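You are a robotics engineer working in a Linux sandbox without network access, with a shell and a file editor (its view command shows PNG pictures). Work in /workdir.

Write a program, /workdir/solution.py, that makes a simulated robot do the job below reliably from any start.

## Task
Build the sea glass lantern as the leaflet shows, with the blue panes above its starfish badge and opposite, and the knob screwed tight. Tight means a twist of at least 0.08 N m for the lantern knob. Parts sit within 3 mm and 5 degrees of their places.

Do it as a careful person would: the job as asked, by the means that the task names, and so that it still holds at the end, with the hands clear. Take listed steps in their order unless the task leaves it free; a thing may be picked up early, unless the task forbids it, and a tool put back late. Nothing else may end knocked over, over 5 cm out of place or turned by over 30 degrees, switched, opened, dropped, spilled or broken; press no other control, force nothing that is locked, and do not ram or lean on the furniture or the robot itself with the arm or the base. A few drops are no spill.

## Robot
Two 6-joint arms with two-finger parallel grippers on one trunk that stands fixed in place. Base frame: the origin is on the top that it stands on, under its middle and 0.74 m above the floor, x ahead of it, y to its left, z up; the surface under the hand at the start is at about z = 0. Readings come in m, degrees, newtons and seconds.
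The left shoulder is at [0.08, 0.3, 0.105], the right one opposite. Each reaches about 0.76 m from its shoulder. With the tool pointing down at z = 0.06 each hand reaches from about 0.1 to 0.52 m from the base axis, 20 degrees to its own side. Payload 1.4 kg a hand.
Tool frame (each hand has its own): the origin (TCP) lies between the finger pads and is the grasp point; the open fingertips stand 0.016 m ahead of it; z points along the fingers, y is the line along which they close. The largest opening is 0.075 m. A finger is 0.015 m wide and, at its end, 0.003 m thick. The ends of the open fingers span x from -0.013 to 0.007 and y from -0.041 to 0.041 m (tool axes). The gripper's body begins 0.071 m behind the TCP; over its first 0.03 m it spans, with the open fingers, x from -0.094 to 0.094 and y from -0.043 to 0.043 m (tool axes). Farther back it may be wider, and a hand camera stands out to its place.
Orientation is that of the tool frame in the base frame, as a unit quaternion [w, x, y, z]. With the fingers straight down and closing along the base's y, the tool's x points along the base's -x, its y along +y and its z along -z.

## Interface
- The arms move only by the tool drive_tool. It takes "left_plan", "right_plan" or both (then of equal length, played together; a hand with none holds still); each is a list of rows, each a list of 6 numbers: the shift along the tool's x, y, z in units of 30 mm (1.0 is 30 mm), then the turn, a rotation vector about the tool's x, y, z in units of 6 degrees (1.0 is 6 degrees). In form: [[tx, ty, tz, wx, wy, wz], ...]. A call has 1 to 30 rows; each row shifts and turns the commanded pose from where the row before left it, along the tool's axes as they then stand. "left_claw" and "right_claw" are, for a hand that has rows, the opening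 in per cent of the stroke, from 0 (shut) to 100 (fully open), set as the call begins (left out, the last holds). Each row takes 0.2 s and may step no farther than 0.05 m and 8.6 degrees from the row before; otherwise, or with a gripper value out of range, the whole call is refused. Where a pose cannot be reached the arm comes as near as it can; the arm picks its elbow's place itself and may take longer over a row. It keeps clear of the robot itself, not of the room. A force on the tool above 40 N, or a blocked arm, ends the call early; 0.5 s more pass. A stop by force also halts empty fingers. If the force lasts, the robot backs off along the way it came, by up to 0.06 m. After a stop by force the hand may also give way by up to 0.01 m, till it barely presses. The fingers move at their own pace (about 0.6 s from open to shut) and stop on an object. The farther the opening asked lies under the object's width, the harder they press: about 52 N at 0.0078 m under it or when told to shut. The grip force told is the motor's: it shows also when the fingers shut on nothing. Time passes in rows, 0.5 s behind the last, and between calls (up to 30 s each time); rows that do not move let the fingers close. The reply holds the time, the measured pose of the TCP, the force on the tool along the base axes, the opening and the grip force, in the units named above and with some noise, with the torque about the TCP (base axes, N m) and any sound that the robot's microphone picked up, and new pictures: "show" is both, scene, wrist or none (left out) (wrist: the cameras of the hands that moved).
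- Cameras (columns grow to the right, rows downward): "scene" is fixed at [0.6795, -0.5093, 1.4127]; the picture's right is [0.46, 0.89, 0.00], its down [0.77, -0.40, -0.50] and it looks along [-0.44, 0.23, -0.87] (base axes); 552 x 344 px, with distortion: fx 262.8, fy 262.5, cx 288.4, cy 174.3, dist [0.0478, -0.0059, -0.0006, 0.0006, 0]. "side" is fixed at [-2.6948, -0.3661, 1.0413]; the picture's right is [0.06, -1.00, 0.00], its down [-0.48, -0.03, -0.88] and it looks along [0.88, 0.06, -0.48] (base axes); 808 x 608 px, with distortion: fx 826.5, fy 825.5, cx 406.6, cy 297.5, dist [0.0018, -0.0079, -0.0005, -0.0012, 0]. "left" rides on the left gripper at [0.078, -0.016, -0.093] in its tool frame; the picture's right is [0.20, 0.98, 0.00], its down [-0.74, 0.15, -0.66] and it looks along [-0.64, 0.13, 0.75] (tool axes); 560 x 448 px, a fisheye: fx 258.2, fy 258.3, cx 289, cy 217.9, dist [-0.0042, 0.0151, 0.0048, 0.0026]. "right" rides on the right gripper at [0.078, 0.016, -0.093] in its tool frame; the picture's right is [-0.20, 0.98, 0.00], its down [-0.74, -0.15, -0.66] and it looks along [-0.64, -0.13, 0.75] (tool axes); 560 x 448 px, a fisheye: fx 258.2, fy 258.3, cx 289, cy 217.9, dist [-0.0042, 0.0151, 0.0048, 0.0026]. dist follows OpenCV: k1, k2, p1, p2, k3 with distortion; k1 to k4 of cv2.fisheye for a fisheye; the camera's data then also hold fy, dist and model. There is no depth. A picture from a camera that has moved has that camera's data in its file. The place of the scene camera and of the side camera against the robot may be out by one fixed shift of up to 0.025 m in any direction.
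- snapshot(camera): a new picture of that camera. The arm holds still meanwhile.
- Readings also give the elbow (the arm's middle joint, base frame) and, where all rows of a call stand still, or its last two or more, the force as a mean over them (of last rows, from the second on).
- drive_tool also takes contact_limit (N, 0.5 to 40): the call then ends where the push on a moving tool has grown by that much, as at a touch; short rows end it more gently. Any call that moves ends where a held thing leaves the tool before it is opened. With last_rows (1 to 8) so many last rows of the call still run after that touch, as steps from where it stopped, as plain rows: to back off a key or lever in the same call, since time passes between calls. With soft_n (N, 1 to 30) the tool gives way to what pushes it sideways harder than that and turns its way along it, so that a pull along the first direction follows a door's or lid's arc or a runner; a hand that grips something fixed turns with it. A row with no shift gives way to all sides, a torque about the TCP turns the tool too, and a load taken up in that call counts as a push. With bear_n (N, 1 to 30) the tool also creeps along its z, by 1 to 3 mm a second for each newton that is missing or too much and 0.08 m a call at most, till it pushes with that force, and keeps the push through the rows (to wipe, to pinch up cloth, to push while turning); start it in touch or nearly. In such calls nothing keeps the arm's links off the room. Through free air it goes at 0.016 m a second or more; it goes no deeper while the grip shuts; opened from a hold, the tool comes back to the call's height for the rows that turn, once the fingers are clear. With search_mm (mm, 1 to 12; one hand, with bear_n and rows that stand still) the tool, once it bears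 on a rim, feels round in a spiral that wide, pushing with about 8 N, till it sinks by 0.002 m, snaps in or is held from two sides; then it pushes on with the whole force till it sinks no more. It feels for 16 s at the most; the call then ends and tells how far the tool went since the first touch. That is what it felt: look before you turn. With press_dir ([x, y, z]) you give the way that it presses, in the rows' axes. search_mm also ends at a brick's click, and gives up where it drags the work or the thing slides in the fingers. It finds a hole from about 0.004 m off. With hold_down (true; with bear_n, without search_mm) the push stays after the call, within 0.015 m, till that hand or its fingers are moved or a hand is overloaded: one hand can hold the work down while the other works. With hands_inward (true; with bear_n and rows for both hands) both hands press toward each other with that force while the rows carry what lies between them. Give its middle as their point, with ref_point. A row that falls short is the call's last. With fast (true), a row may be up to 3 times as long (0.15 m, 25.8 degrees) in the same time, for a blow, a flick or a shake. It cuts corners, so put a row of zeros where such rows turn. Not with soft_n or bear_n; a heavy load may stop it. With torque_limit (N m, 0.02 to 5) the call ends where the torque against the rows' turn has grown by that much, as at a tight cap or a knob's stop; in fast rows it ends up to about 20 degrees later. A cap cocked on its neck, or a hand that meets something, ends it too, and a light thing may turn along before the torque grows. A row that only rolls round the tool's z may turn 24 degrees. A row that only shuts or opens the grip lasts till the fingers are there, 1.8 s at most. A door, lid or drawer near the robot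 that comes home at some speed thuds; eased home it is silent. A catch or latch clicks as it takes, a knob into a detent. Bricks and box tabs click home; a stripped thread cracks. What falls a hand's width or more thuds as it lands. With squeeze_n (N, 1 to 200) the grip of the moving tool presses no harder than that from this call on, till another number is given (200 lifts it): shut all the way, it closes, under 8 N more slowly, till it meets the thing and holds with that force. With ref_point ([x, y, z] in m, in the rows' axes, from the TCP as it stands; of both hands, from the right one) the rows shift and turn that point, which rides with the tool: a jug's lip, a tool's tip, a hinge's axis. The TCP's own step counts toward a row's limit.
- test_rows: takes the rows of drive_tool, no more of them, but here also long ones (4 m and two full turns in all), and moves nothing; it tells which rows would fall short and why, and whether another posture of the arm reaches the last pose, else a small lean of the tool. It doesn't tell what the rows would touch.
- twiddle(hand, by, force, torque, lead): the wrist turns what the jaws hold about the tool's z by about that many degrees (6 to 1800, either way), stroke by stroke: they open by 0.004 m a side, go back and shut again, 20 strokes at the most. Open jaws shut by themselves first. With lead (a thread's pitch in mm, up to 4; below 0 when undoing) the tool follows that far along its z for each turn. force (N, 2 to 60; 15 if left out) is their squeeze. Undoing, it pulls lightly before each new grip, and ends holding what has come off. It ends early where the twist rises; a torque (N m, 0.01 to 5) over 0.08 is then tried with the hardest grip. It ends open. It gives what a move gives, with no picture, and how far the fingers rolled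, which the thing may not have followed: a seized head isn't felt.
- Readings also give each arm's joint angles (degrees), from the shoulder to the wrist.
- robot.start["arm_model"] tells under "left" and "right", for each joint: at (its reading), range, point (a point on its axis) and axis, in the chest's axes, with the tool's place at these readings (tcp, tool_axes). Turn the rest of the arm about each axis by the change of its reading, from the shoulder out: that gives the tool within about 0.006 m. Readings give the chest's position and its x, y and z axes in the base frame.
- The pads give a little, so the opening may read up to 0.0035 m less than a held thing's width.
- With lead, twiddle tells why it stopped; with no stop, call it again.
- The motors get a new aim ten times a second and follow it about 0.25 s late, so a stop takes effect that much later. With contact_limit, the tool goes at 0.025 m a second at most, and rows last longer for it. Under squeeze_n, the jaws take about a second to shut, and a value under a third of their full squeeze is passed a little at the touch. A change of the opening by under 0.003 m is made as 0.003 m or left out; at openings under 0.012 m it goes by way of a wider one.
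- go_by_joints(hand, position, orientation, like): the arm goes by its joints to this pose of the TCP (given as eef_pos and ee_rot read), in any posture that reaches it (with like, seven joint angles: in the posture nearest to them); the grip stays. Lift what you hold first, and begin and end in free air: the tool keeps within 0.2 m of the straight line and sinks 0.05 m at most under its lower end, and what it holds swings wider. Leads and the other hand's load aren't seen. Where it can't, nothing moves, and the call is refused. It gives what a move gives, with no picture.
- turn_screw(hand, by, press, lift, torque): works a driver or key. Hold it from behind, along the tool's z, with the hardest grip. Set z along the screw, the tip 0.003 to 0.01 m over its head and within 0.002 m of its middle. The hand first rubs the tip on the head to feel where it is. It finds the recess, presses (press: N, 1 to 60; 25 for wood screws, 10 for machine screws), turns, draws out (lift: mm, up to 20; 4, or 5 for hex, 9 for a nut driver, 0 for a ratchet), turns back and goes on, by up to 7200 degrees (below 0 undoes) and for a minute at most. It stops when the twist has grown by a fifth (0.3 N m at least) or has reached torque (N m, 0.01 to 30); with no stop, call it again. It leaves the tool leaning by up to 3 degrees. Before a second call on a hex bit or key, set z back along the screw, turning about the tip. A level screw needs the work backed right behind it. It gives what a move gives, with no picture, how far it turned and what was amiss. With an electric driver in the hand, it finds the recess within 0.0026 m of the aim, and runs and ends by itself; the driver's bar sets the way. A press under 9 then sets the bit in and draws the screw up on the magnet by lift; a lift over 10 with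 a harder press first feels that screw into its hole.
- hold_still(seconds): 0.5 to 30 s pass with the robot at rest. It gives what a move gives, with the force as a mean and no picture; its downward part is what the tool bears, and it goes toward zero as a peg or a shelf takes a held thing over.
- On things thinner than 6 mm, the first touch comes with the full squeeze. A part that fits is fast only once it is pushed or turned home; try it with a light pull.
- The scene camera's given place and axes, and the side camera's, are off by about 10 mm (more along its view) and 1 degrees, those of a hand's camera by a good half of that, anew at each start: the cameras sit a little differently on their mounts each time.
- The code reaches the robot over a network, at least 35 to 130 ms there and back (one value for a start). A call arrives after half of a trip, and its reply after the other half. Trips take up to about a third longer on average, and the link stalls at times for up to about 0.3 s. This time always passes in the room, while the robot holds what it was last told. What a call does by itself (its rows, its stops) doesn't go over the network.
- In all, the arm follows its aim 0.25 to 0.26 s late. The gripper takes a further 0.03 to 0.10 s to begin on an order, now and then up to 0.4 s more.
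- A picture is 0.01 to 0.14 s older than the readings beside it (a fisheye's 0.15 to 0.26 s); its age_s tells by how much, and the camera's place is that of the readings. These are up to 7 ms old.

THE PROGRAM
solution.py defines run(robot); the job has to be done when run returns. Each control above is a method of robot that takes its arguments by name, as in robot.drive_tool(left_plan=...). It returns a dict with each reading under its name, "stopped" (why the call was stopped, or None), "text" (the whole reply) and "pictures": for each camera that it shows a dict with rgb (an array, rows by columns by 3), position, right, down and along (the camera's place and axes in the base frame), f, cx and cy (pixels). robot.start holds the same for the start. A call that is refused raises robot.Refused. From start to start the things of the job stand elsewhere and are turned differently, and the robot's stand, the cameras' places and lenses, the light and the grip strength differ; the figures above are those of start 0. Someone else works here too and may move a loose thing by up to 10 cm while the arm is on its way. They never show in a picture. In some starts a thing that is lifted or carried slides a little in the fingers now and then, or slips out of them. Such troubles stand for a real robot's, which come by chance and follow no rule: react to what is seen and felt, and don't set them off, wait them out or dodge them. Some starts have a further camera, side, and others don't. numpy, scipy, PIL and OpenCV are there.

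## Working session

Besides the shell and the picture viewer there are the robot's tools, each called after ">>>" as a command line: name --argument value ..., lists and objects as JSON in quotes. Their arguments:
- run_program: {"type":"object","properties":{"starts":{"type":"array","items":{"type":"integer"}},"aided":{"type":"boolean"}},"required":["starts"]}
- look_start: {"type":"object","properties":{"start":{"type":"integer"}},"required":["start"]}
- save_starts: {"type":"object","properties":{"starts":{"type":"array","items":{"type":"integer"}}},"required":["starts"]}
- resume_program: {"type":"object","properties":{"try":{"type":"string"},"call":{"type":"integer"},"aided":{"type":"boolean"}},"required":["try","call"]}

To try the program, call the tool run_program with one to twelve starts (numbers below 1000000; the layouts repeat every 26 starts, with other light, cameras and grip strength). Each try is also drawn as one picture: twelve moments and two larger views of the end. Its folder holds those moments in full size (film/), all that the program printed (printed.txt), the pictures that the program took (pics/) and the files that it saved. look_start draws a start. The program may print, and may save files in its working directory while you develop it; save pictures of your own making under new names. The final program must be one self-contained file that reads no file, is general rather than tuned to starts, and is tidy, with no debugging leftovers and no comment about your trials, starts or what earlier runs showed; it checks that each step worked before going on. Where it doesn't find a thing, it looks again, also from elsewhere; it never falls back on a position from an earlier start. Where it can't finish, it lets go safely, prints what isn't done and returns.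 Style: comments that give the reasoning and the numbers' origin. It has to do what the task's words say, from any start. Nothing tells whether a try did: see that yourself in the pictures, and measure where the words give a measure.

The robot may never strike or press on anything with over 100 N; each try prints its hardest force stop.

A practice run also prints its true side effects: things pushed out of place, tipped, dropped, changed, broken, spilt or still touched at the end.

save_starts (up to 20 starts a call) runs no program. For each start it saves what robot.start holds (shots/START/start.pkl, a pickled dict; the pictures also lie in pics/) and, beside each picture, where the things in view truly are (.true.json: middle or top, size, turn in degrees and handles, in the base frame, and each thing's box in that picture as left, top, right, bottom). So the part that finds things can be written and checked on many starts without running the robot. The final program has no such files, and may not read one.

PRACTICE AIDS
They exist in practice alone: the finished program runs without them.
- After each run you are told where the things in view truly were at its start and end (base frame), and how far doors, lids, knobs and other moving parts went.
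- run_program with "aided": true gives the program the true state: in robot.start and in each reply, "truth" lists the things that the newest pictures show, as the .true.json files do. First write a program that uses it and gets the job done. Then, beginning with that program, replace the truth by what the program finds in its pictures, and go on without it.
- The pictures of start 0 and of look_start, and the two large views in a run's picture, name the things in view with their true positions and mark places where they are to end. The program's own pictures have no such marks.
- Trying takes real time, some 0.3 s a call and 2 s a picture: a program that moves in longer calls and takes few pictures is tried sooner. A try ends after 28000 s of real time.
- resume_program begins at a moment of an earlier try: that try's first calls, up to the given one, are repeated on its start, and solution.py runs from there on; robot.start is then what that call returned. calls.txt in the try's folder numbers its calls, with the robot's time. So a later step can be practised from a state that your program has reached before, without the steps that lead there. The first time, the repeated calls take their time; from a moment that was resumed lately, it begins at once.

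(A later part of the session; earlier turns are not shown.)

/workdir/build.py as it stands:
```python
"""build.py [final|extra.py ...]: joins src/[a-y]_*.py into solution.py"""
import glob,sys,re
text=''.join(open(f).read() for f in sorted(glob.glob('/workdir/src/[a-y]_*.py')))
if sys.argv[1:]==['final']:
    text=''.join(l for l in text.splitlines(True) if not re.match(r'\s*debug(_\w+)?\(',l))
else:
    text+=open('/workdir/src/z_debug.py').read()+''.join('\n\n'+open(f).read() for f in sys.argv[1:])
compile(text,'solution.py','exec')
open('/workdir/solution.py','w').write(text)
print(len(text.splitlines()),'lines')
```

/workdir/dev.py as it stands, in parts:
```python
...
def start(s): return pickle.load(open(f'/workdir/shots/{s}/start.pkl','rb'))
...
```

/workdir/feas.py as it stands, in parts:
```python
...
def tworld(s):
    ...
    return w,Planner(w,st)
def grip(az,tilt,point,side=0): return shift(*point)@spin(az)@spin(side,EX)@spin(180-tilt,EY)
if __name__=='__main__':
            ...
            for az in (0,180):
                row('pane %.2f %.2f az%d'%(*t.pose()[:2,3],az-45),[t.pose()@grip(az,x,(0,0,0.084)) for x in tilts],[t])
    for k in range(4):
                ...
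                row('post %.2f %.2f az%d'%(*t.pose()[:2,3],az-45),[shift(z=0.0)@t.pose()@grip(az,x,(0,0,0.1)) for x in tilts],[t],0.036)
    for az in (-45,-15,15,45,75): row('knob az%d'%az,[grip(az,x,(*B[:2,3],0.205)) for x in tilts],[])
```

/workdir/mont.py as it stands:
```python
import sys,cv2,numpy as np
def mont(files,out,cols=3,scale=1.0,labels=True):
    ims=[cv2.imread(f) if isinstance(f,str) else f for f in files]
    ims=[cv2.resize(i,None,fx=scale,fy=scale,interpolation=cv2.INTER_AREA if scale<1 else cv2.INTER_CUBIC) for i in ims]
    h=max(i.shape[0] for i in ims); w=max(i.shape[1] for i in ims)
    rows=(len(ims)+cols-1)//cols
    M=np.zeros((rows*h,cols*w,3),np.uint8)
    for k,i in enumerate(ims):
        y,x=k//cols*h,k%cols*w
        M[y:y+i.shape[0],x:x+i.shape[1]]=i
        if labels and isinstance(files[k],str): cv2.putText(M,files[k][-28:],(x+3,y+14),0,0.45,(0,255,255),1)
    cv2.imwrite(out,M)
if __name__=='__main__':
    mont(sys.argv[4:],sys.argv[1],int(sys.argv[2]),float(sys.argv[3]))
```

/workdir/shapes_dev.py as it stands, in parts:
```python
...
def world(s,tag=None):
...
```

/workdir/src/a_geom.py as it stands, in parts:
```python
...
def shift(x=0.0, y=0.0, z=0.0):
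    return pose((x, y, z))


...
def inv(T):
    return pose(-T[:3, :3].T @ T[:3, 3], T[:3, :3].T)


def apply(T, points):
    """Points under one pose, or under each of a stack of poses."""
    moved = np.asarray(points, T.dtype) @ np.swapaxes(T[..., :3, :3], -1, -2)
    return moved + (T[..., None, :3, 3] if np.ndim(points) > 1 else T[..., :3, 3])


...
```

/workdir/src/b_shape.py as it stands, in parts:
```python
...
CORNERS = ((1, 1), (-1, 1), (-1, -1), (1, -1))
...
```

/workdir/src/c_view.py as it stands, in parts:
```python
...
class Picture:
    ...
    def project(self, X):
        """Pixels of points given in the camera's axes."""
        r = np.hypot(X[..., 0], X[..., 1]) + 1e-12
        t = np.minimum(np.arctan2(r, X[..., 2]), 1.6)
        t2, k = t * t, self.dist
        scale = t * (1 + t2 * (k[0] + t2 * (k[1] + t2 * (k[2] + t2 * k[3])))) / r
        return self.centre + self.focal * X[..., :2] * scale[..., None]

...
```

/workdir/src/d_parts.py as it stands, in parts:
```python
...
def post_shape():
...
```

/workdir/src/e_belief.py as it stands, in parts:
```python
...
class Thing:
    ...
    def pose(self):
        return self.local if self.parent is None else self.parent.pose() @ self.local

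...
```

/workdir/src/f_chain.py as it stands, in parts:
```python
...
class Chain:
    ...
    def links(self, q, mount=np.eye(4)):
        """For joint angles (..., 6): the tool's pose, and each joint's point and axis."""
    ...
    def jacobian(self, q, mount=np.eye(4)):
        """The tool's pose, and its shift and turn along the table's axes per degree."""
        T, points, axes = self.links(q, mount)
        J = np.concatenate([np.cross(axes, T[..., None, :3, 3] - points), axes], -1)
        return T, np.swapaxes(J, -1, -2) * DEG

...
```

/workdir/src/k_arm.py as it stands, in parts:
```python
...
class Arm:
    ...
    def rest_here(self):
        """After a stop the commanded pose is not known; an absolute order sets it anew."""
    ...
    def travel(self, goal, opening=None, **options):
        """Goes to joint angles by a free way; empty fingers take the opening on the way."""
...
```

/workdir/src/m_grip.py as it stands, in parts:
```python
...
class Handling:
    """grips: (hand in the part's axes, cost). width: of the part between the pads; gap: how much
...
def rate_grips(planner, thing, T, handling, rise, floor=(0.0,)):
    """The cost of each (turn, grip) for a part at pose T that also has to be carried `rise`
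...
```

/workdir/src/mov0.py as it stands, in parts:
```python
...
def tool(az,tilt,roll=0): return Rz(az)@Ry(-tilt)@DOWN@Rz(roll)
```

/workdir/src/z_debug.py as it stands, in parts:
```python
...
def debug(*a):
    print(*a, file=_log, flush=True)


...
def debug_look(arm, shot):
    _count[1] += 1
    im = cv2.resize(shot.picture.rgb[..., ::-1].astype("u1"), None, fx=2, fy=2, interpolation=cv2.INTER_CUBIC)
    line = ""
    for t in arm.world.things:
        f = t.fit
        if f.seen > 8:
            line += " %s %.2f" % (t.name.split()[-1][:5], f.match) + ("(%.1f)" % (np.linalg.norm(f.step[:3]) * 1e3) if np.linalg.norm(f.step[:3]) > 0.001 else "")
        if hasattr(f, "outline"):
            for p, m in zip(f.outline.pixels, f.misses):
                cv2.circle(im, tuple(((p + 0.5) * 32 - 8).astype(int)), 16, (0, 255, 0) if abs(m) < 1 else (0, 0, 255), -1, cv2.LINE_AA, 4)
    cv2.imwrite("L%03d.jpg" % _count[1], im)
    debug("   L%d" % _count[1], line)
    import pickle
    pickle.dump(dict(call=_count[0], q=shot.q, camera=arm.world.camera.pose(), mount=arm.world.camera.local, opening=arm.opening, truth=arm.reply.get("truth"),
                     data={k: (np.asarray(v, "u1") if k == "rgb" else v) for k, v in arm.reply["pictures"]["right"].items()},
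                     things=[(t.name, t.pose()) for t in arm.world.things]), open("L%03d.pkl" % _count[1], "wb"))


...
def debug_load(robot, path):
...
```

```bash
cd /workdir && cat > t7.py <<'E'
from dev import *
ch=Chain(start(1),'right')
for f in sorted(glob.glob('/workdir/runs/010*/trail.txt')):
    d=np.loadtxt(f);mv=d[:,2:8];dq=d[:,8:14];q=d[:,14:20]
    J=ch.jacobian(q)[1]
    e=(J@dq[...,None])[...,0]*1e3
    rs=np.random.default_rng(0);sh=np.array([rs.permutation(dq[:,k]) for k in range(6)]).T
    print(e[:,:3].mean(0),e[:,:3].std(0),'shuffled',((J@sh[...,None])[...,0]*1e3)[:,:3].std(0))
    print(np.corrcoef(dq.T).round(2))
    if 'start2' in f:
        for r,x,m,j in zip(d,e,mv,J): print(int(r[0]),m.round(1),r[8:14].round(2),x[:3].round(1),(j@m)[:3].round(3)*1e3)
E
python t7.py
```

```text
[ 0.62  -1.445  0.253] [1.796 1.41  1.307] shuffled [2.82  2.019 3.024]
[[ 1.   -0.28  0.48 -0.26  0.35  0.36]
 [-0.28  1.   -0.68  0.36 -0.02 -0.19]
 [ 0.48 -0.68  1.   -0.73  0.09  0.18]
 [-0.26  0.36 -0.73  1.   -0.03 -0.06]
 [ 0.35 -0.02  0.09 -0.03  1.    0.13]
 [ 0.36 -0.19  0.18 -0.06  0.13  1.  ]]
[-0.875 -0.204 -0.301] [1.842 1.941 1.343] shuffled [3.127 1.675 3.528]
[[ 1.    0.18 -0.16  0.01 -0.23  0.76]
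 [ 0.18  1.   -0.76  0.31 -0.51  0.04]
 [-0.16 -0.76  1.   -0.72  0.45 -0.1 ]
 [ 0.01  0.31 -0.72  1.   -0.14  0.09]
 [-0.23 -0.51  0.45 -0.14  1.   -0.05]
 [ 0.76  0.04 -0.1   0.09 -0.05  1.  ]]
1 [ -0.  -30.2  22.3  -6.7   0.5  -0.8] [ 0.32  0.05 -0.16  1.34 -0.43  0.92] [-5.1  3.3  0.1] [-85.  -3.  25.]
2 [-15.6  -5.8   6.    2.2  -0.2  -0.3] [ 0.5  -0.03  0.13 -0.38  0.57  1.06] [ 1.4  0.7 -0.4] [-50. -48.  -6.]
3 [39.6  4.4 -3.8 -0.8  0.  -0.3] [ 0.14  0.15 -0.43  0.73 -0.7  -0.35] [-2.4  1.5  1.3] [-53. 161.  -0.]
4 [39.8 -4.7  4.3  0.9  1.1  1.1] [ 0.17  0.23 -0.35  0.01 -0.46 -0.26] [-1.   2.   0.7] [-146.   41.   -3.]
5 [-23.1   9.7 -12.5 -13.6  -1.5  17.1] [-0.12 -0.2  -0.02  1.09  0.33 -0.78] [-2.1 -4.8 -0.4] [164.  -9.  37.]
6 [-26.5   0.6  -0.7   0.1   1.7 -17. ] [ 0.26 -0.08  0.26 -0.41 -0.25  0.82] [ 0.   3.  -0.5] [  46. -164.    0.]
7 [-22.6  10.6 -11.4   0.8   0.8 -17.9] [ 0.48  0.15 -0.13 -0.52 -0.11  0.97] [3.2 3.9 0.3] [  22. -170.   -2.]
8 [57.3 11.4 16.  11.6 -5.8 44. ] [-0.12 -0.22  0.21 -0.55  0.35 -0.65] [ 2.3 -0.5 -0.6] [-342.  100.  -78.]
9 [ 0.2  0.4  1.7 -2.2  0.1  0.1] [ 0.11  0.24 -0.4   0.52  0.17 -0.2 ] [-0.2 -0.3  0.7] [ -1.  -0. -10.]
10 [ 0.1  0.1  1.  -1.   0.  -0. ] [ 0.01 -0.03 -0.05  0.22  0.19 -0.05] [ 0.  -0.8  0.5] [-1. -1. -5.]
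13 [-20.    9.8  -8.5  -5.   13.7 -84.1] [ 0.1   0.28 -0.71  0.79 -0.66  0.68] [-1.9  2.   0.8] [ 174. -126.  -19.]
14 [-0.   0.   1.  -1.   0.1  0. ] [-0.08  0.19 -0.56  0.78 -0.82  0.24] [-1.8  1.1  0.6] [-0. -1. -4.]
15 [ 0.2 -0.1  0.6 -0.5  0.2  0.2] [-0.09  0.12  0.22 -0.07 -0.61 -0.46] [-1.1  0.5 -2.2] [-1.  0. -2.]
18 [ 0.2  0.3 -2.9  2.7 -0.   0.2] [-0.08 -0.11  0.21 -0.32 -0.18 -0.56] [ 0.7  0.1 -0.6] [-0.  2. 11.]
19 [ 0.1  0.5  4.  -4.5 -0.   0.1] [ 0.06  0.34 -0.36  0.41  0.55 -0.5 ] [ 1.2 -1.2  0.3] [ -1.  -0. -20.]
20 [ 0.   0.2  2.2 -2.2 -0.2  0.1] [-0.11 -0.07 -0.07  0.36  0.28 -0.41] [ 0.4 -1.8  1. ] [ -2.  -1. -10.]
21 [ 0.   0.3  0.9 -1.1  0.   0.1] [ 0.08 -0.42  0.22  0.29  0.18 -0.36] [-1.1 -1.7  1.4] [-1. -1. -5.]
24 [ -12.1   18.6   -8.5   -5.6   10.9 -101.1] [ 0.36  0.09 -0.32  0.88 -0.67  0.95] [-4.1  2.1 -0. ] [151. -12. -56.]
25 [-0.1  0.2  0.8 -1.   0.  -0. ] [ 0.17 -0.23 -0.06  0.43 -0.55  0.66] [-2.7  1.3  0.8] [ 1. -1. -4.]
26 [ 0.   0.5  0.1  0.   0.  -0. ] [ 0.18 -0.22  0.02  0.26 -0.41  0.53] [-2.2  1.2  0.6] [-1. -0. -3.]
29 [ 0.3 -0.2 -2.3  2.5  0.   0.3] [ 0.    0.26  0.38 -0.49 -0.4  -0.53] [ 0.1  1.4 -3.7] [-1.  1. 11.]
31 [ -3.4   4.7   6.9 -14.4  -2.8  -3.4] [ 0.11 -0.06 -0.42  1.07  0.83  0.86] [-2.1 -0.6  1.9] [ 20. -29. -64.]
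32 [-0.7  1.4 -1.3 -0.9 -0.7 -0.8] [ 0.07  0.13 -0.34  1.14  0.61  0.72] [-2.2 -0.5 -1.2] [ 6. -6. -4.]
33 [-0.4  0.9 -1.2  0.  -0.4 -0.3] [ 0.05 -0.34  0.56  0.47  0.74  0.59] [-3.2 -1.2 -0.7] [ 3. -3. -2.]
36 [  0.    2.2   9.6 -11.9   0.    0. ] [ 0.06 -0.32  0.6   0.54  0.65  0.63] [-3.1 -1.  -4.2] [ -6.  -0. -48.]
37 [-0.   1.3 -1.5  1.6 -0.2  0.1] [-0.05 -0.14  0.35 -0.74  0.51  0.14] [ 1.3 -1.4  0.2] [ 2.  0. -3.]
38 [ 0.   0.2  0.4 -0.5  0.1  0.2] [ 0.04 -0.2  -0.18  1.13 -0.58 -0.53] [-3.   1.2  0. ] [-0.  0. -2.]
45 [-0.   1.9 -3.9  5.5 -0.2  0.2] [-0.06 -0.54  0.92 -1.29  0.64 -0.42] [ 0.7 -2.2  0.4] [ 2.  0. -1.]
46 [ 0.1  0.4  0.2 -0.5 -0.2  0. ] [-0.04 -0.21  0.11  0.69  0.76 -0.44] [-0.8 -2.4 -1.9] [ 0.  1. -2.]
52 [ 0.1  2.3 -4.2  5.3 -0.1  0.4] [ 0.03 -0.51  1.19 -1.51  0.69 -0.16] [-0.1 -1.5 -1.1] [ 4.  2. -2.]
53 [-0.   0.3  0.2 -0.4 -0.1 -0.1] [ 0.01 -0.39  0.09  1.1   0.76  0.27] [-2.3 -1.8 -1.5] [ 0. -0. -2.]
59 [-0.4  2.1 -4.   5.4 -0.5 -0. ] [ 0.07 -0.61  1.01 -1.24  0.74  0.44] [-0.5 -1.   0. ] [ 3. -2. -2.]
60 [-0.2  0.1  1.2 -2.3 -0.5  0.7] [-0.19 -0.24 -0.04  1.18  0.46 -0.68] [-1.3 -2.9 -1.9] [ 0.  0. -2.]
66 [ 0.1  1.9 -4.   5.5  0.   0.2] [-0.24  0.02  0.24 -0.85 -0.15 -0.42] [ 1.6 -1.6  0.7] [ 4.  1. -1.]
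67 [ 0.  -0.   1.1 -1.7 -0.3  0.3] [-0.22  0.1  -0.3   1.02  0.58 -0.58] [ 0.7 -3.2 -2.1] [-1.  1. -2.]
```

```bash
cd /workdir && cat > exp/x4.py <<'E'
def run(robot):
    j = debug_load(robot, "/workdir/runs/010_start1/ck_survey.pkl"); arm, world, kit = j.arm, j.world, j.kit
    arm.travel(np.array([12., 8, 100, 30, 65, -20]), 0.02, rest=3)
    arm.rest_here()
    def go(d, n, tag, waits=1):
        a = arm.aim.copy()
        arm.run(list(np.linspace(a, a + d, n + 1)[1:]), 1)
        debug("ID", tag, np.round(d, 2), (arm.tool.q - arm.aim).round(2), ((world.chain.links(arm.tool.q)[0] - world.chain.links(arm.aim)[0])[:3, 3] * 1e3).round(1))
        for k in range(waits):
            arm.run([], 6)
            debug("ID", "  wait", np.zeros(6), (arm.tool.q - arm.aim).round(2), ((world.chain.links(arm.tool.q)[0] - world.chain.links(arm.aim)[0])[:3, 3] * 1e3).round(1))
    for k in (3, 1, 2, 4, 0):
        e = np.eye(6)[k]
        for s in (3, -3):
            go(e * s, 4, "big", 1)
        for s in ((0.3,) * 7 + (-0.3,) * 2 if k > 2 else (0.1,) * 7 + (-0.1,) * 2):
            go(e * s, 1, "small", 0)
E
python build.py exp/x4.py
```

```text
1936 lines
```

>>> resume_program --try "010_start1" --call 7

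```text
start 1: the program ran to its end; ended at 98 s after 67 calls; force stops 0; side effects: none; picture: runs/012_start1/film.png
truly, at the start (base frame, m): lantern post middle [0.587, -0.454, 0.069], turned -45.0 degrees; lantern post middle [0.626, -0.414, 0.069], turned -45.0 degrees; lantern post middle [0.666, -0.375, 0.069], turned -45.0 degrees; lantern post middle [0.706, -0.335, 0.069], turned -45.0 degrees; blue mosaic pane middle [0.255, 0.122, 0.055], turned -44.0 degrees; green mosaic pane middle [0.138, 0.001, 0.055], turned -44.0 degrees; green mosaic pane middle [0.216, 0.081, 0.055], turned -44.0 degrees; blue mosaic pane middle [0.177, 0.041, 0.055], turned -44.0 degrees; brass candle holder middle [0.213, -0.059, 0.019], turned -44.0 degrees; battery candle middle [0.265, -0.11, 0.037], turned -44.0 degrees; lantern top frame middle [0.322, 0.002, 0.013], turned -44.0 degrees; lantern roof middle [0.576, -0.265, 0.039], turned -45.0 degrees; lantern knob middle [0.5, -0.325, 0.024], turned -1.0 degrees; lantern base middle [0.398, -0.175, 0.019], turned -45.0 degrees; lantern post board middle [0.578, -0.327, 0.012], turned -45.0 degrees; lantern pane board middle [0.249, 0.01, 0.011], turned -44.0 degrees
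truly, at the end (base frame, m): lantern post middle [0.587, -0.454, 0.069], turned -45.0 degrees; lantern post middle [0.626, -0.414, 0.069], turned -45.0 degrees; lantern post middle [0.666, -0.375, 0.069], turned -45.0 degrees; lantern post middle [0.706, -0.335, 0.069], turned -45.0 degrees; blue mosaic pane middle [0.255, 0.122, 0.055], turned -44.0 degrees; green mosaic pane middle [0.138, 0.001, 0.055], turned -44.0 degrees; green mosaic pane middle [0.216, 0.081, 0.055], turned -44.0 degrees; blue mosaic pane middle [0.177, 0.041, 0.055], turned -44.0 degrees; brass candle holder middle [0.213, -0.059, 0.019], turned -44.0 degrees; battery candle middle [0.265, -0.11, 0.037], turned -44.0 degrees; lantern top frame middle [0.322, 0.002, 0.013], turned -44.0 degrees; lantern roof middle [0.576, -0.265, 0.039], turned -45.0 degrees; lantern knob middle [0.5, -0.325, 0.024], turned -1.0 degrees; lantern base middle [0.398, -0.175, 0.019], turned -45.0 degrees; lantern leaflet middle [0.555, 0.06, 0.133], turned -45.0 degrees; lantern post board middle [0.578, -0.327, 0.012], turned -45.0 degrees
```

```bash
cd /workdir && grep -E "^ID|sync" runs/012_start1/log.txt | sed -e 's/  */ /g' -e 's/\[ /[/g' | cut -c1-130
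```

```text
 #9 t20 rows 0 sync=1 F [-0. -0. -1.] w 19.5/0 dq [-0.1 0. 0.1 -0.1 -0.1 0. ] 
ID big [0. 0. 0. 3. 0. 0.] [-0.1 0.04 0.1 -0.55 -0.01 -0. ] [1.8 -0.4 0.2]
ID wait [0. 0. 0. 0. 0. 0.] [-0.1 0.04 0.09 -0.54 -0.01 -0. ] [1.8 -0.4 0.3]
ID big [-0. -0. -0. -3. -0. -0.] [0.09 0.02 -0.03 0.87 0.03 0.05] [-3. -0. -1.8]
ID wait [0. 0. 0. 0. 0. 0.] [0.09 0.03 -0.09 0.9 0.01 -0.02] [-2.9 0. -1.6]
ID small [0. 0. 0. 0.3 0. 0. ] [0.05 0.04 -0.08 0.59 0.02 0.01] [-1.8 -0.1 -1. ]
ID small [0. 0. 0. 0.3 0. 0. ] [0. -0.03 0.15 0.29 0.01 -0.01] [-1.6 -0.4 -1.4]
ID small [0. 0. 0. 0.3 0. 0. ] [0.11 0.01 0.07 -0.02 0.03 0.05] [-0.5 0.7 -0.5]
ID small [0. 0. 0. 0.3 0. 0. ] [0.1 -0.05 0.19 -0.3 0.03 0.04] [0.1 0.7 -0.2]
ID small [0. 0. 0. 0.3 0. 0. ] [0.02 0.03 0.01 -0.48 0.03 -0. ] [1.6 0.5 0.7]
ID small [0. 0. 0. 0.3 0. 0. ] [-0.02 -0.02 0.14 -0.81 -0.04 -0.01] [2.2 0.5 0.9]
ID small [0. 0. 0. 0.3 0. 0. ] [-0.02 0.01 0.02 -0.53 -0.01 0.01] [1.8 0.3 1. ]
ID small [-0. -0. -0. -0.3 -0. -0. ] [0.06 0.03 -0.16 -0.11 0.01 0. ] [0.9 0.7 1. ]
ID small [-0. -0. -0. -0.3 -0. -0. ] [-0. 0.01 0.03 0.21 -0. 0.01] [-0.8 -0.2 -0.7]
ID big [0. 3. 0. 0. 0. 0.] [0.01 -0.21 0.11 0.19 0.03 0.04] [-1.2 -0.3 0.4]
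ID wait [0. 0. 0. 0. 0. 0.] [0.01 -0.21 0.11 0.19 0.03 0.04] [-1.2 -0.3 0.4]
ID big [-0. -3. -0. -0. -0. -0.] [0.09 0.18 -0.1 0.18 0.02 0.04] [-0.3 0.6 -1. ]
ID wait [0. 0. 0. 0. 0. 0.] [0.09 0.17 -0.09 0.19 0.02 0.04] [-0.4 0.6 -1. ]
ID small [0. 0.1 0. 0. 0. 0. ] [0.09 0.06 -0.07 0.17 0.02 0.04] [-0.5 0.6 -0.3]
ID small [0. 0.1 0. 0. 0. 0. ] [0.05 0.03 -0.1 0.21 0.03 0.03] [-0.4 0.2 -0. ]
ID small [0. 0.1 0. 0. 0. 0. ] [0. -0.06 0. 0.16 0.01 0. ] [-0.6 -0.2 0.1]
ID small [0. 0.1 0. 0. 0. 0. ] [-0.04 -0.11 -0.01 0.19 0.03 0.05] [-0.6 -0.5 0.4]
ID small [0. 0.1 0. 0. 0. 0. ] [-0.07 -0.17 -0.03 0.18 0.03 0.04] [-0.4 -0.7 1. ]
ID small [0. 0.1 0. 0. 0. 0. ] [0.05 -0.25 0.01 0.21 0.05 0.02] [-1. 0. 1.2]
ID small [0. 0.1 0. 0. 0. 0. ] [-0.01 -0.29 0.19 0.11 0.03 0.04] [-1.2 -0.4 0.6]
ID small [-0. -0.1 -0. -0. -0. -0. ] [-0.04 -0.22 0.19 0.08 0.03 0.03] [-1. -0.6 0.2]
ID small [-0. -0.1 -0. -0. -0. -0. ] [0.03 -0.09 0.04 0.15 0.05 0.01] [-0.8 -0. 0. ]
ID big [0. 0. 3. 0. 0. 0.] [0.06 -0.09 -0.05 0.14 0.01 -0.01] [-0.5 0.3 0.6]
ID wait [0. 0. 0. 0. 0. 0.] [0.05 -0.06 -0.03 0.12 0.06 0.02] [-0.4 0.1 0.4]
ID big [-0. -0. -3. -0. -0. -0.] [-0.02 0.04 -0.06 0.13 0.03 -0.01] [-0.1 -0.2 -0.2]
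ID wait [0. 0. 0. 0. 0. 0.] [-0.02 0.03 -0.07 0.13 0.03 -0. ] [-0.1 -0.2 -0.1]
ID small [0. 0. 0.1 0. 0. 0. ] [-0.01 0.02 -0.12 0.1 0.03 -0. ] [0.2 -0.1 0.4]
ID small [0. 0. 0.1 0. 0. 0. ] [0.03 -0.1 0.13 0.08 0.05 0.03] [-0.9 -0.1 -0.3]
ID small [0. 0. 0.1 0. 0. 0. ] [-0.01 -0.04 -0.02 0.11 0.03 0.01] [-0.3 -0.2 0.1]
ID small [0. 0. 0.1 0. 0. 0. ] [-0.01 0.01 -0.08 0.09 0.05 0.02] [0.1 -0.2 0.2]
ID small [0. 0. 0.1 0. 0. 0. ] [-0.07 0.01 -0.07 0.1 -0. 0. ] [0.1 -0.5 0.2]
ID small [0. 0. 0.1 0. 0. 0. ] [-0.06 0.02 -0.12 0.11 0.06 0. ] [0.3 -0.5 0.4]
ID small [0. 0. 0.1 0. 0. 0. ] [-0.05 0.01 -0.2 0.11 0.06 -0. ] [0.6 -0.5 0.9]
ID small [-0. -0. -0.1 -0. -0. -0. ] [-0.07 0.01 -0.1 0.11 0.06 -0.01] [0.2 -0.6 0.3]
ID small [-0. -0. -0.1 -0. -0. -0. ] [0.07 0.03 0.02 0.09 0.02 0.04] [-0.5 0.3 -0.5]
ID big [0. 0. 0. 0. 3. 0.] [-0.05 0.05 -0.36 0.09 -0.47 0.02] [0.7 1.1 2.1]
ID wait [0. 0. 0. 0. 0. 0.] [-0.06 0.02 -0.31 0.07 -0.47 0.01] [0.6 1. 2. ]
ID big [-0. -0. -0. -0. -3. -0.] [-0.02 0.1 -0.36 0.09 0.54 0.02] [1.8 -1.2 1. ]
ID wait [0. 0. 0. 0. 0. 0.] [-0.01 0.12 -0.41 0.14 0.54 0.02] [1.8 -1.2 1.1]
ID small [0. 0. 0. 0. 0.3 0. ] [-0.09 0.13 -0.4 0.14 0.22 -0.02] [1.7 -1. 1.2]
ID small [0. 0. 0. 0. 0.3 0. ] [-0.13 0.05 -0.14 0.13 -0.06 0.02] [0.4 -0.7 0.3]
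ID small [0. 0. 0. 0. 0.3 0. ] [-0.01 0.07 -0.13 0.1 -0.3 -0. ] [-0.1 0.8 0.4]
ID small [0. 0. 0. 0. 0.3 0. ] [-0.01 0.06 -0.08 0.07 -0.37 0.02] [-0.3 0.9 0.3]
ID small [0. 0. 0. 0. 0.3 0. ] [-0.09 0.03 -0.07 0.09 -0.69 -0.01] [-0.6 1.1 0.6]
ID small [0. 0. 0. 0. 0.3 0. ] [-0.08 0.03 -0.03 0.1 -0.76 0.02] [-0.9 1.4 0.3]
ID small [0. 0. 0. 0. 0.3 0. ] [0.03 0.1 -0.32 0.1 -0.37 0.01] [0.5 1.4 1.4]
ID small [-0. -0. -0. -0. -0.3 -0. ] [-0.11 -0. 0.03 0.09 -0.15 -0.01] [-0.3 -0.5 -0.2]
ID small [-0. -0. -0. -0. -0.3 -0. ] [0.04 0. 0.16 0.09 0.25 0.03] [-0.7 -0.6 -1.4]
ID big [3. 0. 0. 0. 0. 0.] [-0.08 0.04 -0.06 0.07 0.1 -0.02] [0.3 -0.8 -0.1]
ID wait [0. 0. 0. 0. 0. 0.] [-0.03 0.03 -0.07 0.07 0.1 0.01] [0.3 -0.4 -0. ]
ID big [-3. -0. -0. -0. -0. -0.] [0.09 0.08 -0.2 0.1 0.11 -0.03] [0.4 0.4 0.4]
ID wait [0. 0. 0. 0. 0. 0.] [0.07 0.1 -0.25 0.14 0.11 -0.04] [0.5 0.4 0.5]
ID small [0.1 0. 0. 0. 0. 0. ] [0.05 0.08 -0.26 0.15 0.13 -0. ] [0.6 0.1 0.7]
ID small [0.1 0. 0. 0. 0. 0. ] [0.08 0.01 -0.19 0.12 0.14 -0. ] [0.3 0.3 0.8]
ID small [0.1 0. 0. 0. 0. 0. ] [-0.02 0.02 -0.18 0.11 0.15 -0. ] [0.5 -0.4 0.7]
ID small [0.1 0. 0. 0. 0. 0. ] [0.03 0. -0.16 0.12 0.19 0.05] [0.3 -0.2 0.7]
ID small [0.1 0. 0. 0. 0. 0. ] [0.08 0.06 -0.17 0.07 0.14 -0. ] [0.4 0.3 0.4]
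ID small [0.1 0. 0. 0. 0. 0. ] [0.08 0.05 -0.19 0.11 0.16 -0.01] [0.4 0.3 0.5]
ID small [0.1 0. 0. 0. 0. 0. ] [0.04 0.06 -0.2 0.1 0.13 0.03] [0.5 0.1 0.5]
ID small [-0.1 -0. -0. -0. -0. -0. ] [0.14 0.05 -0.19 0.1 0.18 0.02] [0.3 0.7 0.5]
ID small [-0.1 -0. -0. -0. -0. -0. ] [0.07 0.04 -0.18 0.08 0.14 0. ] [0.4 0.3 0.7]
```

```bash
cd /workdir && grep -E "^  #(3[4-9]|4[0-9]|5[0-3]) " runs/010_start2/log.txt | cut -c1-120; awk '$1>=36 && $1<=53' runs/010_start2/trail.txt
```

```text
  #34 t110 rows 6 right_c=0 squeeze=200 F [-6. -0.  0.] w 17.3/56 dq [ 0.1  0.1 -0.4  0.5  0.7  0.6] 
  #35 t112 rows 8  F [-5. -1. -2.] w 17.3/56 dq [-0.  -0.2  1.  -1.   0.2  0.5] 
  #36 t117 rows 23  F [-1. -0.  1.] w 17.3/56 dq [ 0.1 -0.3  0.6  0.5  0.7  0.6] 
  #37 t120 rows 9  F [-4.  1. -2.] w 17.3/56 dq [-0.1 -0.1  0.4 -0.7  0.5  0.1] 
  #38 t121 rows 3  F [0. 0. 1.] w 17.3/56 dq [ 0.  -0.2 -0.2  1.1 -0.6 -0.5] 
  #39 t123 rows 5  F [-1.  0.  2.] w 17.3/56 dq [ 0.  -0.5  0.3  0.6 -0.4 -0.2] 
  #40 t125 rows 8  F [-7. -1.  2.] w 17.3/56 dq [-0.1 -0.4  0.4  0.6 -1.   1.1] 
  #41 t128 rows 13  F [3. 1. 1.] w 17.3/56 dq [-0.3  0.3 -0.6  0.9 -1.6  1.6] 
  #42 t131 rows 9  F [4. 1. 1.] w 17.3/56 dq [-0.   0.2 -0.  -0.  -1.3  1.1] 
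  #43 t134 rows 10  F [-5. -0.  8.] w 17.3/56 dq [-0.3 -0.2 -0.3 -0.5 -1.5  1.3] 
  #44 t136 rows 9  F [-0.  0. -3.] w 17.3/56 dq [-0.   0.3  0.4 -0.9 -0.5  0.6] 
  #45 t138 rows 8  F [-4.  0. -1.] w 17.3/56 dq [-0.1 -0.5  0.9 -1.3  0.6 -0.4] 
  #46 t140 rows 3  F [ 0. -0.  3.] w 17.3/56 dq [-0.  -0.2  0.1  0.7  0.8 -0.4] 
  #47 t141 rows 5  F [ 0. -0.  3.] w 17.3/56 dq [-0.3 -0.2 -0.1  0.8  0.1 -0.4] 
  #48 t144 rows 8  F [-7.  0.  2.] w 17.3/56 dq [ 0.  -0.2  0.3  0.5 -0.3  0.4] 
  #49 t146 rows 9  F [3. 1. 0.] w 17.3/56 dq [-0.   0.2  0.2 -0.  -1.   0.9] 
  #50 t148 rows 8  F [5. 0. 0.] w 17.3/56 dq [ 0.2  0.1 -0.1 -0.2 -0.6  0.6] 
  #51 t150 rows 7  F [-0. -0. -3.] w 17.3/56 dq [ 0.1 -0.   0.6 -1.  -0.1  0.3] 
  #52 t153 rows 8  F [-4.  0. -1.] w 17.3/56 dq [ 0.  -0.5  1.2 -1.5  0.7 -0.2] 
  #53 t154 rows 3  F [-1. -0.  2.] w 17.3/56 dq [ 0.  -0.4  0.1  1.1  0.8  0.3] 
36 0.035 0.02 2.18 9.63 -11.91 0.01 0.01 0.057 -0.324 0.602 0.543 0.651 0.634 3.7 -4.6 126.3 -7.1 52.0 -13.4 -0.085 0.135 0.178 -0.976 -0.396 -0.512
37 0.006 -0.02 1.34 -1.46 1.55 -0.18 0.06 -0.053 -0.142 0.353 -0.745 0.509 0.137 3.5 2.0 119.4 0.2 51.0 -13.4 -0.085 0.23 -0.258 0.423 -0.611 -0.512
38 0.0036 0.03 0.15 0.36 -0.48 0.14 0.24 0.039 -0.197 -0.176 1.131 -0.579 -0.528 3.5 2.3 119.9 -0.3 51.1 -12.9 -0.085 0.186 -0.101 -0.663 0.465 0.586
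45 0.006 -0.05 1.88 -3.93 5.46 -0.22 0.25 -0.058 -0.54 0.916 -1.292 0.645 -0.421 3.4 0.5 121.2 -0.5 51.5 -12.7 -0.085 0.186 -0.306 0.584 -0.611 0.586
46 0.0036 0.09 0.35 0.2 -0.52 -0.17 0.04 -0.042 -0.21 0.106 0.694 0.76 -0.441 3.4 1.3 121.4 -1.4 51.3 -12.7 -0.085 0.363 -0.251 -0.513 -0.611 0.312
52 0.006 0.13 2.27 -4.18 5.33 -0.12 0.44 0.027 -0.51 1.193 -1.512 0.694 -0.155 4.2 1.3 120.8 -1.3 51.6 -11.9 0.103 0.363 -0.556 0.779 -0.611 0.586
53 0.0036 -0.05 0.28 0.17 -0.4 -0.13 -0.12 0.008 -0.388 0.089 1.095 0.764 0.269 4.1 1.9 120.8 -1.5 51.5 -12.7 0.056 0.436 -0.401 -0.454 -0.611 -0.787
```

```bash
cd /workdir && cat > t8.py <<'E'
from feas import *
for s in (1,4):
  w,pl=tworld(s)
  by=lambda n:[t for t in w.things if t.name.endswith(n)]
  B=by('base')[0].pose()
  by('holder')[0].local=B@shift(z=.032);by('candle')[0].local=B@shift(z=.035)
  tilts=range(20,76,4);lows=(96,86,76,66,56,46)
  H=Handling(post_shape(),[(grip(t,l),100*l+t) for l in lows for t in tilts],18,24,40,24,18.4)
  pic=Picture(start(s)['pictures']['right'])
  rows=pic.project(apply(inv(w.camera.local)@np.array([inv(g) for g in H.grips]),(-.009,0,0)))[:,1]
  foot=w.chain.points[0];far=lambda T:-np.linalg.norm(T[:2,3]-foot[:2])
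  sockets=sorted((shift(x*.048,y*.048,.0136) for x,y in CORNERS),key=lambda q:far(B@q))
  def show(n,c):
    print(n)
    for l in lows:
        print('  %d'%l,''.join(('%5.0f'%c[list(H.costs).index(100*l+t)]).replace('inf','  .') if 100*l+t in H.costs else '    x' for t in tilts))
  print('    ',''.join('%5d'%t for t in tilts))
  if s==1: show('foot row',rows)
  for k,(post,sock) in enumerate(zip(sorted(by('post'),key=lambda p:far(p.pose())),sockets)):
    a=rate_grips(pl,post,post.pose(),H,H.lift)[0].min(0)
    b=rate_grips(pl,post,B@sock,H,H.entry+.006)[0].min(0)
    if k<2 and s==1: show('pick %d'%k,a)
    show('both %d'%k,a+b)
    post.local=B@sock
E
python t8.py
```

```text
Traceback (most recent call last):
  File "/workdir/t8.py", line 8, in <module>
    H=Handling(post_shape(),[(grip(t,l),100*l+t) for l in lows for t in tilts],18,24,40,24,18.4)
                              ~~~~^^^^^
TypeError: grip() missing 1 required positional argument: 'point'
```

```bash
cd /workdir && sed -i 's/^def grip(az/def grip_az(az/; s/@grip(az/@grip_az(az/g; s/\[grip(az/[grip_az(az/' feas.py && python t8.py
```

```text
        20   24   28   32   36   40   44   48   52   56   60   64   68   72
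foot row
  96    78   71   64   56   49   42   36   29   23   17   11    6    1   -4
  86    85   78   71   65   58   52   46   40   35   30   25   21   17   14
  76    92   85   79   73   68   62   57   52   48   43   40   37   34   32
  66    99   94   88   83   78   73   69   65   61   58   55   53   52   52
  56   107  102   98   93   89   85   82   79   76   74   72   71   71   71
  46   116  112  108  105  101   98   96   93   92   90   90   90   90   92
pick 0
  96     .    .    .    .    .    .    .    .    .    .    .    4    0    0
  86     .    .    .    .    .    .    .    .    .    .    .    0    0    .
  76     .    .    .    .    .    .    .    .    .    .    .    0    .    .
  66     .    .    .    .    .    .    .    .    .    .    .    .    .    .
  56     .    .    .    .    .    .    .    .    .    .    .    .    .    .
  46     .    .    .    .    .    .    .    .    .    .    .    .    .    .
both 0
  96     .    .    .    .    .    .    .    .    .    .    .    4    0    0
  86     .    .    .    .    .    .    .    .    .    .    .    0    0    .
  76     .    .    .    .    .    .    .    .    .    .    .    0    .    .
  66     .    .    .    .    .    .    .    .    .    .    .    .    .    .
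  56     .    .    .    .    .    .    .    .    .    .    .    .    .    .
  46     .    .    .    .    .    .    .    .    .    .    .    .    .    .
pick 1
  96     .    .    .    .    .    .    .    .    6    0    .    .    .    .
  86     .    .    .    .    .    .    .    .    1    .    .    .    .    .
  76     .    .    .    .    .    .    .    .    .    .    .    .    .    .
  66     .    .    .    .    .    .    .    .    .    .    .    .    .    .
  56     .    .    .    .    .    .    .    .    .    .    .    .    .    .
  46     .    .    .    .    .    .    .    .    .    .    .    .    .    .
both 1
  96     .    .    .    .    .    .    .    .    6    0    .    .    .    .
  86     .    .    .    .    .    .    .    .    1    .    .    .    .    .
  76     .    .    .    .    .    .    .    .    .    .    .    .    .    .
  66     .    .    .    .    .    .    .    .    .    .    .    .    .    .
  56     .    .    .    .    .    .    .    .    .    .    .    .    .    .
  46     .    .    .    .    .    .    .    .    .    .    .    .    .    .
both 2
  96     .    .    .    .    .    .    0    0    0    0    0    0    1    1
  86     .    .    .    .    .    .    0    0    0    1    1    1    1    .
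  76     .    .    .    .    .    3    0    0    1    1    1    1    .    .
  66     .    .    .    .    .    0    0    1    1    1    1    .    .    .
  56     .    .    .    .    .    0    1    1    1    1    .    .    .    .
  46     .    .    .    .    5    1    1    1    1    .    .    .    .    .
both 3
  96     .    .    .    .    0    0    0    0    0    0    0    0    0    1
  86     .    .    .    .    0    0    0    0    0    0    0    0    0    1
  76     .    .    .    3    0    0    0    0    0    0    0    0    0    1
  66     .    .    .    0    0    0    0    0    0    0    0    0    0    1
  56     .    .    .    0    0    0    0    0    0    0    0    0    1    .
  46     .    .    5    0    0    0    0    0    0    0    0    1    .    .
        20   24   28   32   36   40   44   48   52   56   60   64   68   72
both 0
  96     .    .    .    .    .    .    .    .    .    .    .    0    0    0
  86     .    .    .    .    .    .    .    .    .    .    .    0    0    .
  76     .    .    .    .    .    .    .    .    .    .    2    0    .    .
  66     .    .    .    .    .    .    .    .    .    .    0    .    .    .
  56     .    .    .    .    .    .    .    .    .    .    .    .    .    .
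  46     .    .    .    .    .    .    .    .    .    .    .    .    .    .
both 1
  96     .    .    .    .    .    .    .    .    4    0    .    .    .    .
  86     .    .    .    .    .    .    .    .    1    .    .    .    .    .
  76     .    .    .    .    .    .    .    .    .    .    .    .    .    .
  66     .    .    .    .    .    .    .    .    .    .    .    .    .    .
  56     .    .    .    .    .    .    .    .    .    .    .    .    .    .
  46     .    .    .    .    .    .    .    .    .    .    .    .    .    .
both 2
  96     .    .    .    .    .    .    6    0    0    0    1    1    1    1
  86     .    .    .    .    .    .    0    0    0    1    1    1    1    .
  76     .    .    .    .    .    .    0    0    1    1    1    1    .    .
  66     .    .    .    .    .    .    0    1    1    1    1    .    .    .
  56     .    .    .    .    .    2    1    1    1    1    .    .    .    .
  46     .    .    .    .    .    1    1    1    1    .    .    .    .    .
both 3
  96     .    .    .    .    .    0    0    0    0    0    0    0    0    0
  86     .    .    .    .    .    0    0    0    0    0    0    0    0    0
  76     .    .    .    .    2    0    0    0    0    0    0    0    0    0
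  66     .    .    .    .    0    0    0    0    0    0    0    0    0    .
  56     .    .    .    .    0    0    0    0    0    0    0    0    .    .
  46     .    .    .    .    0    0    0    0    0    0    0    .    .    .
```

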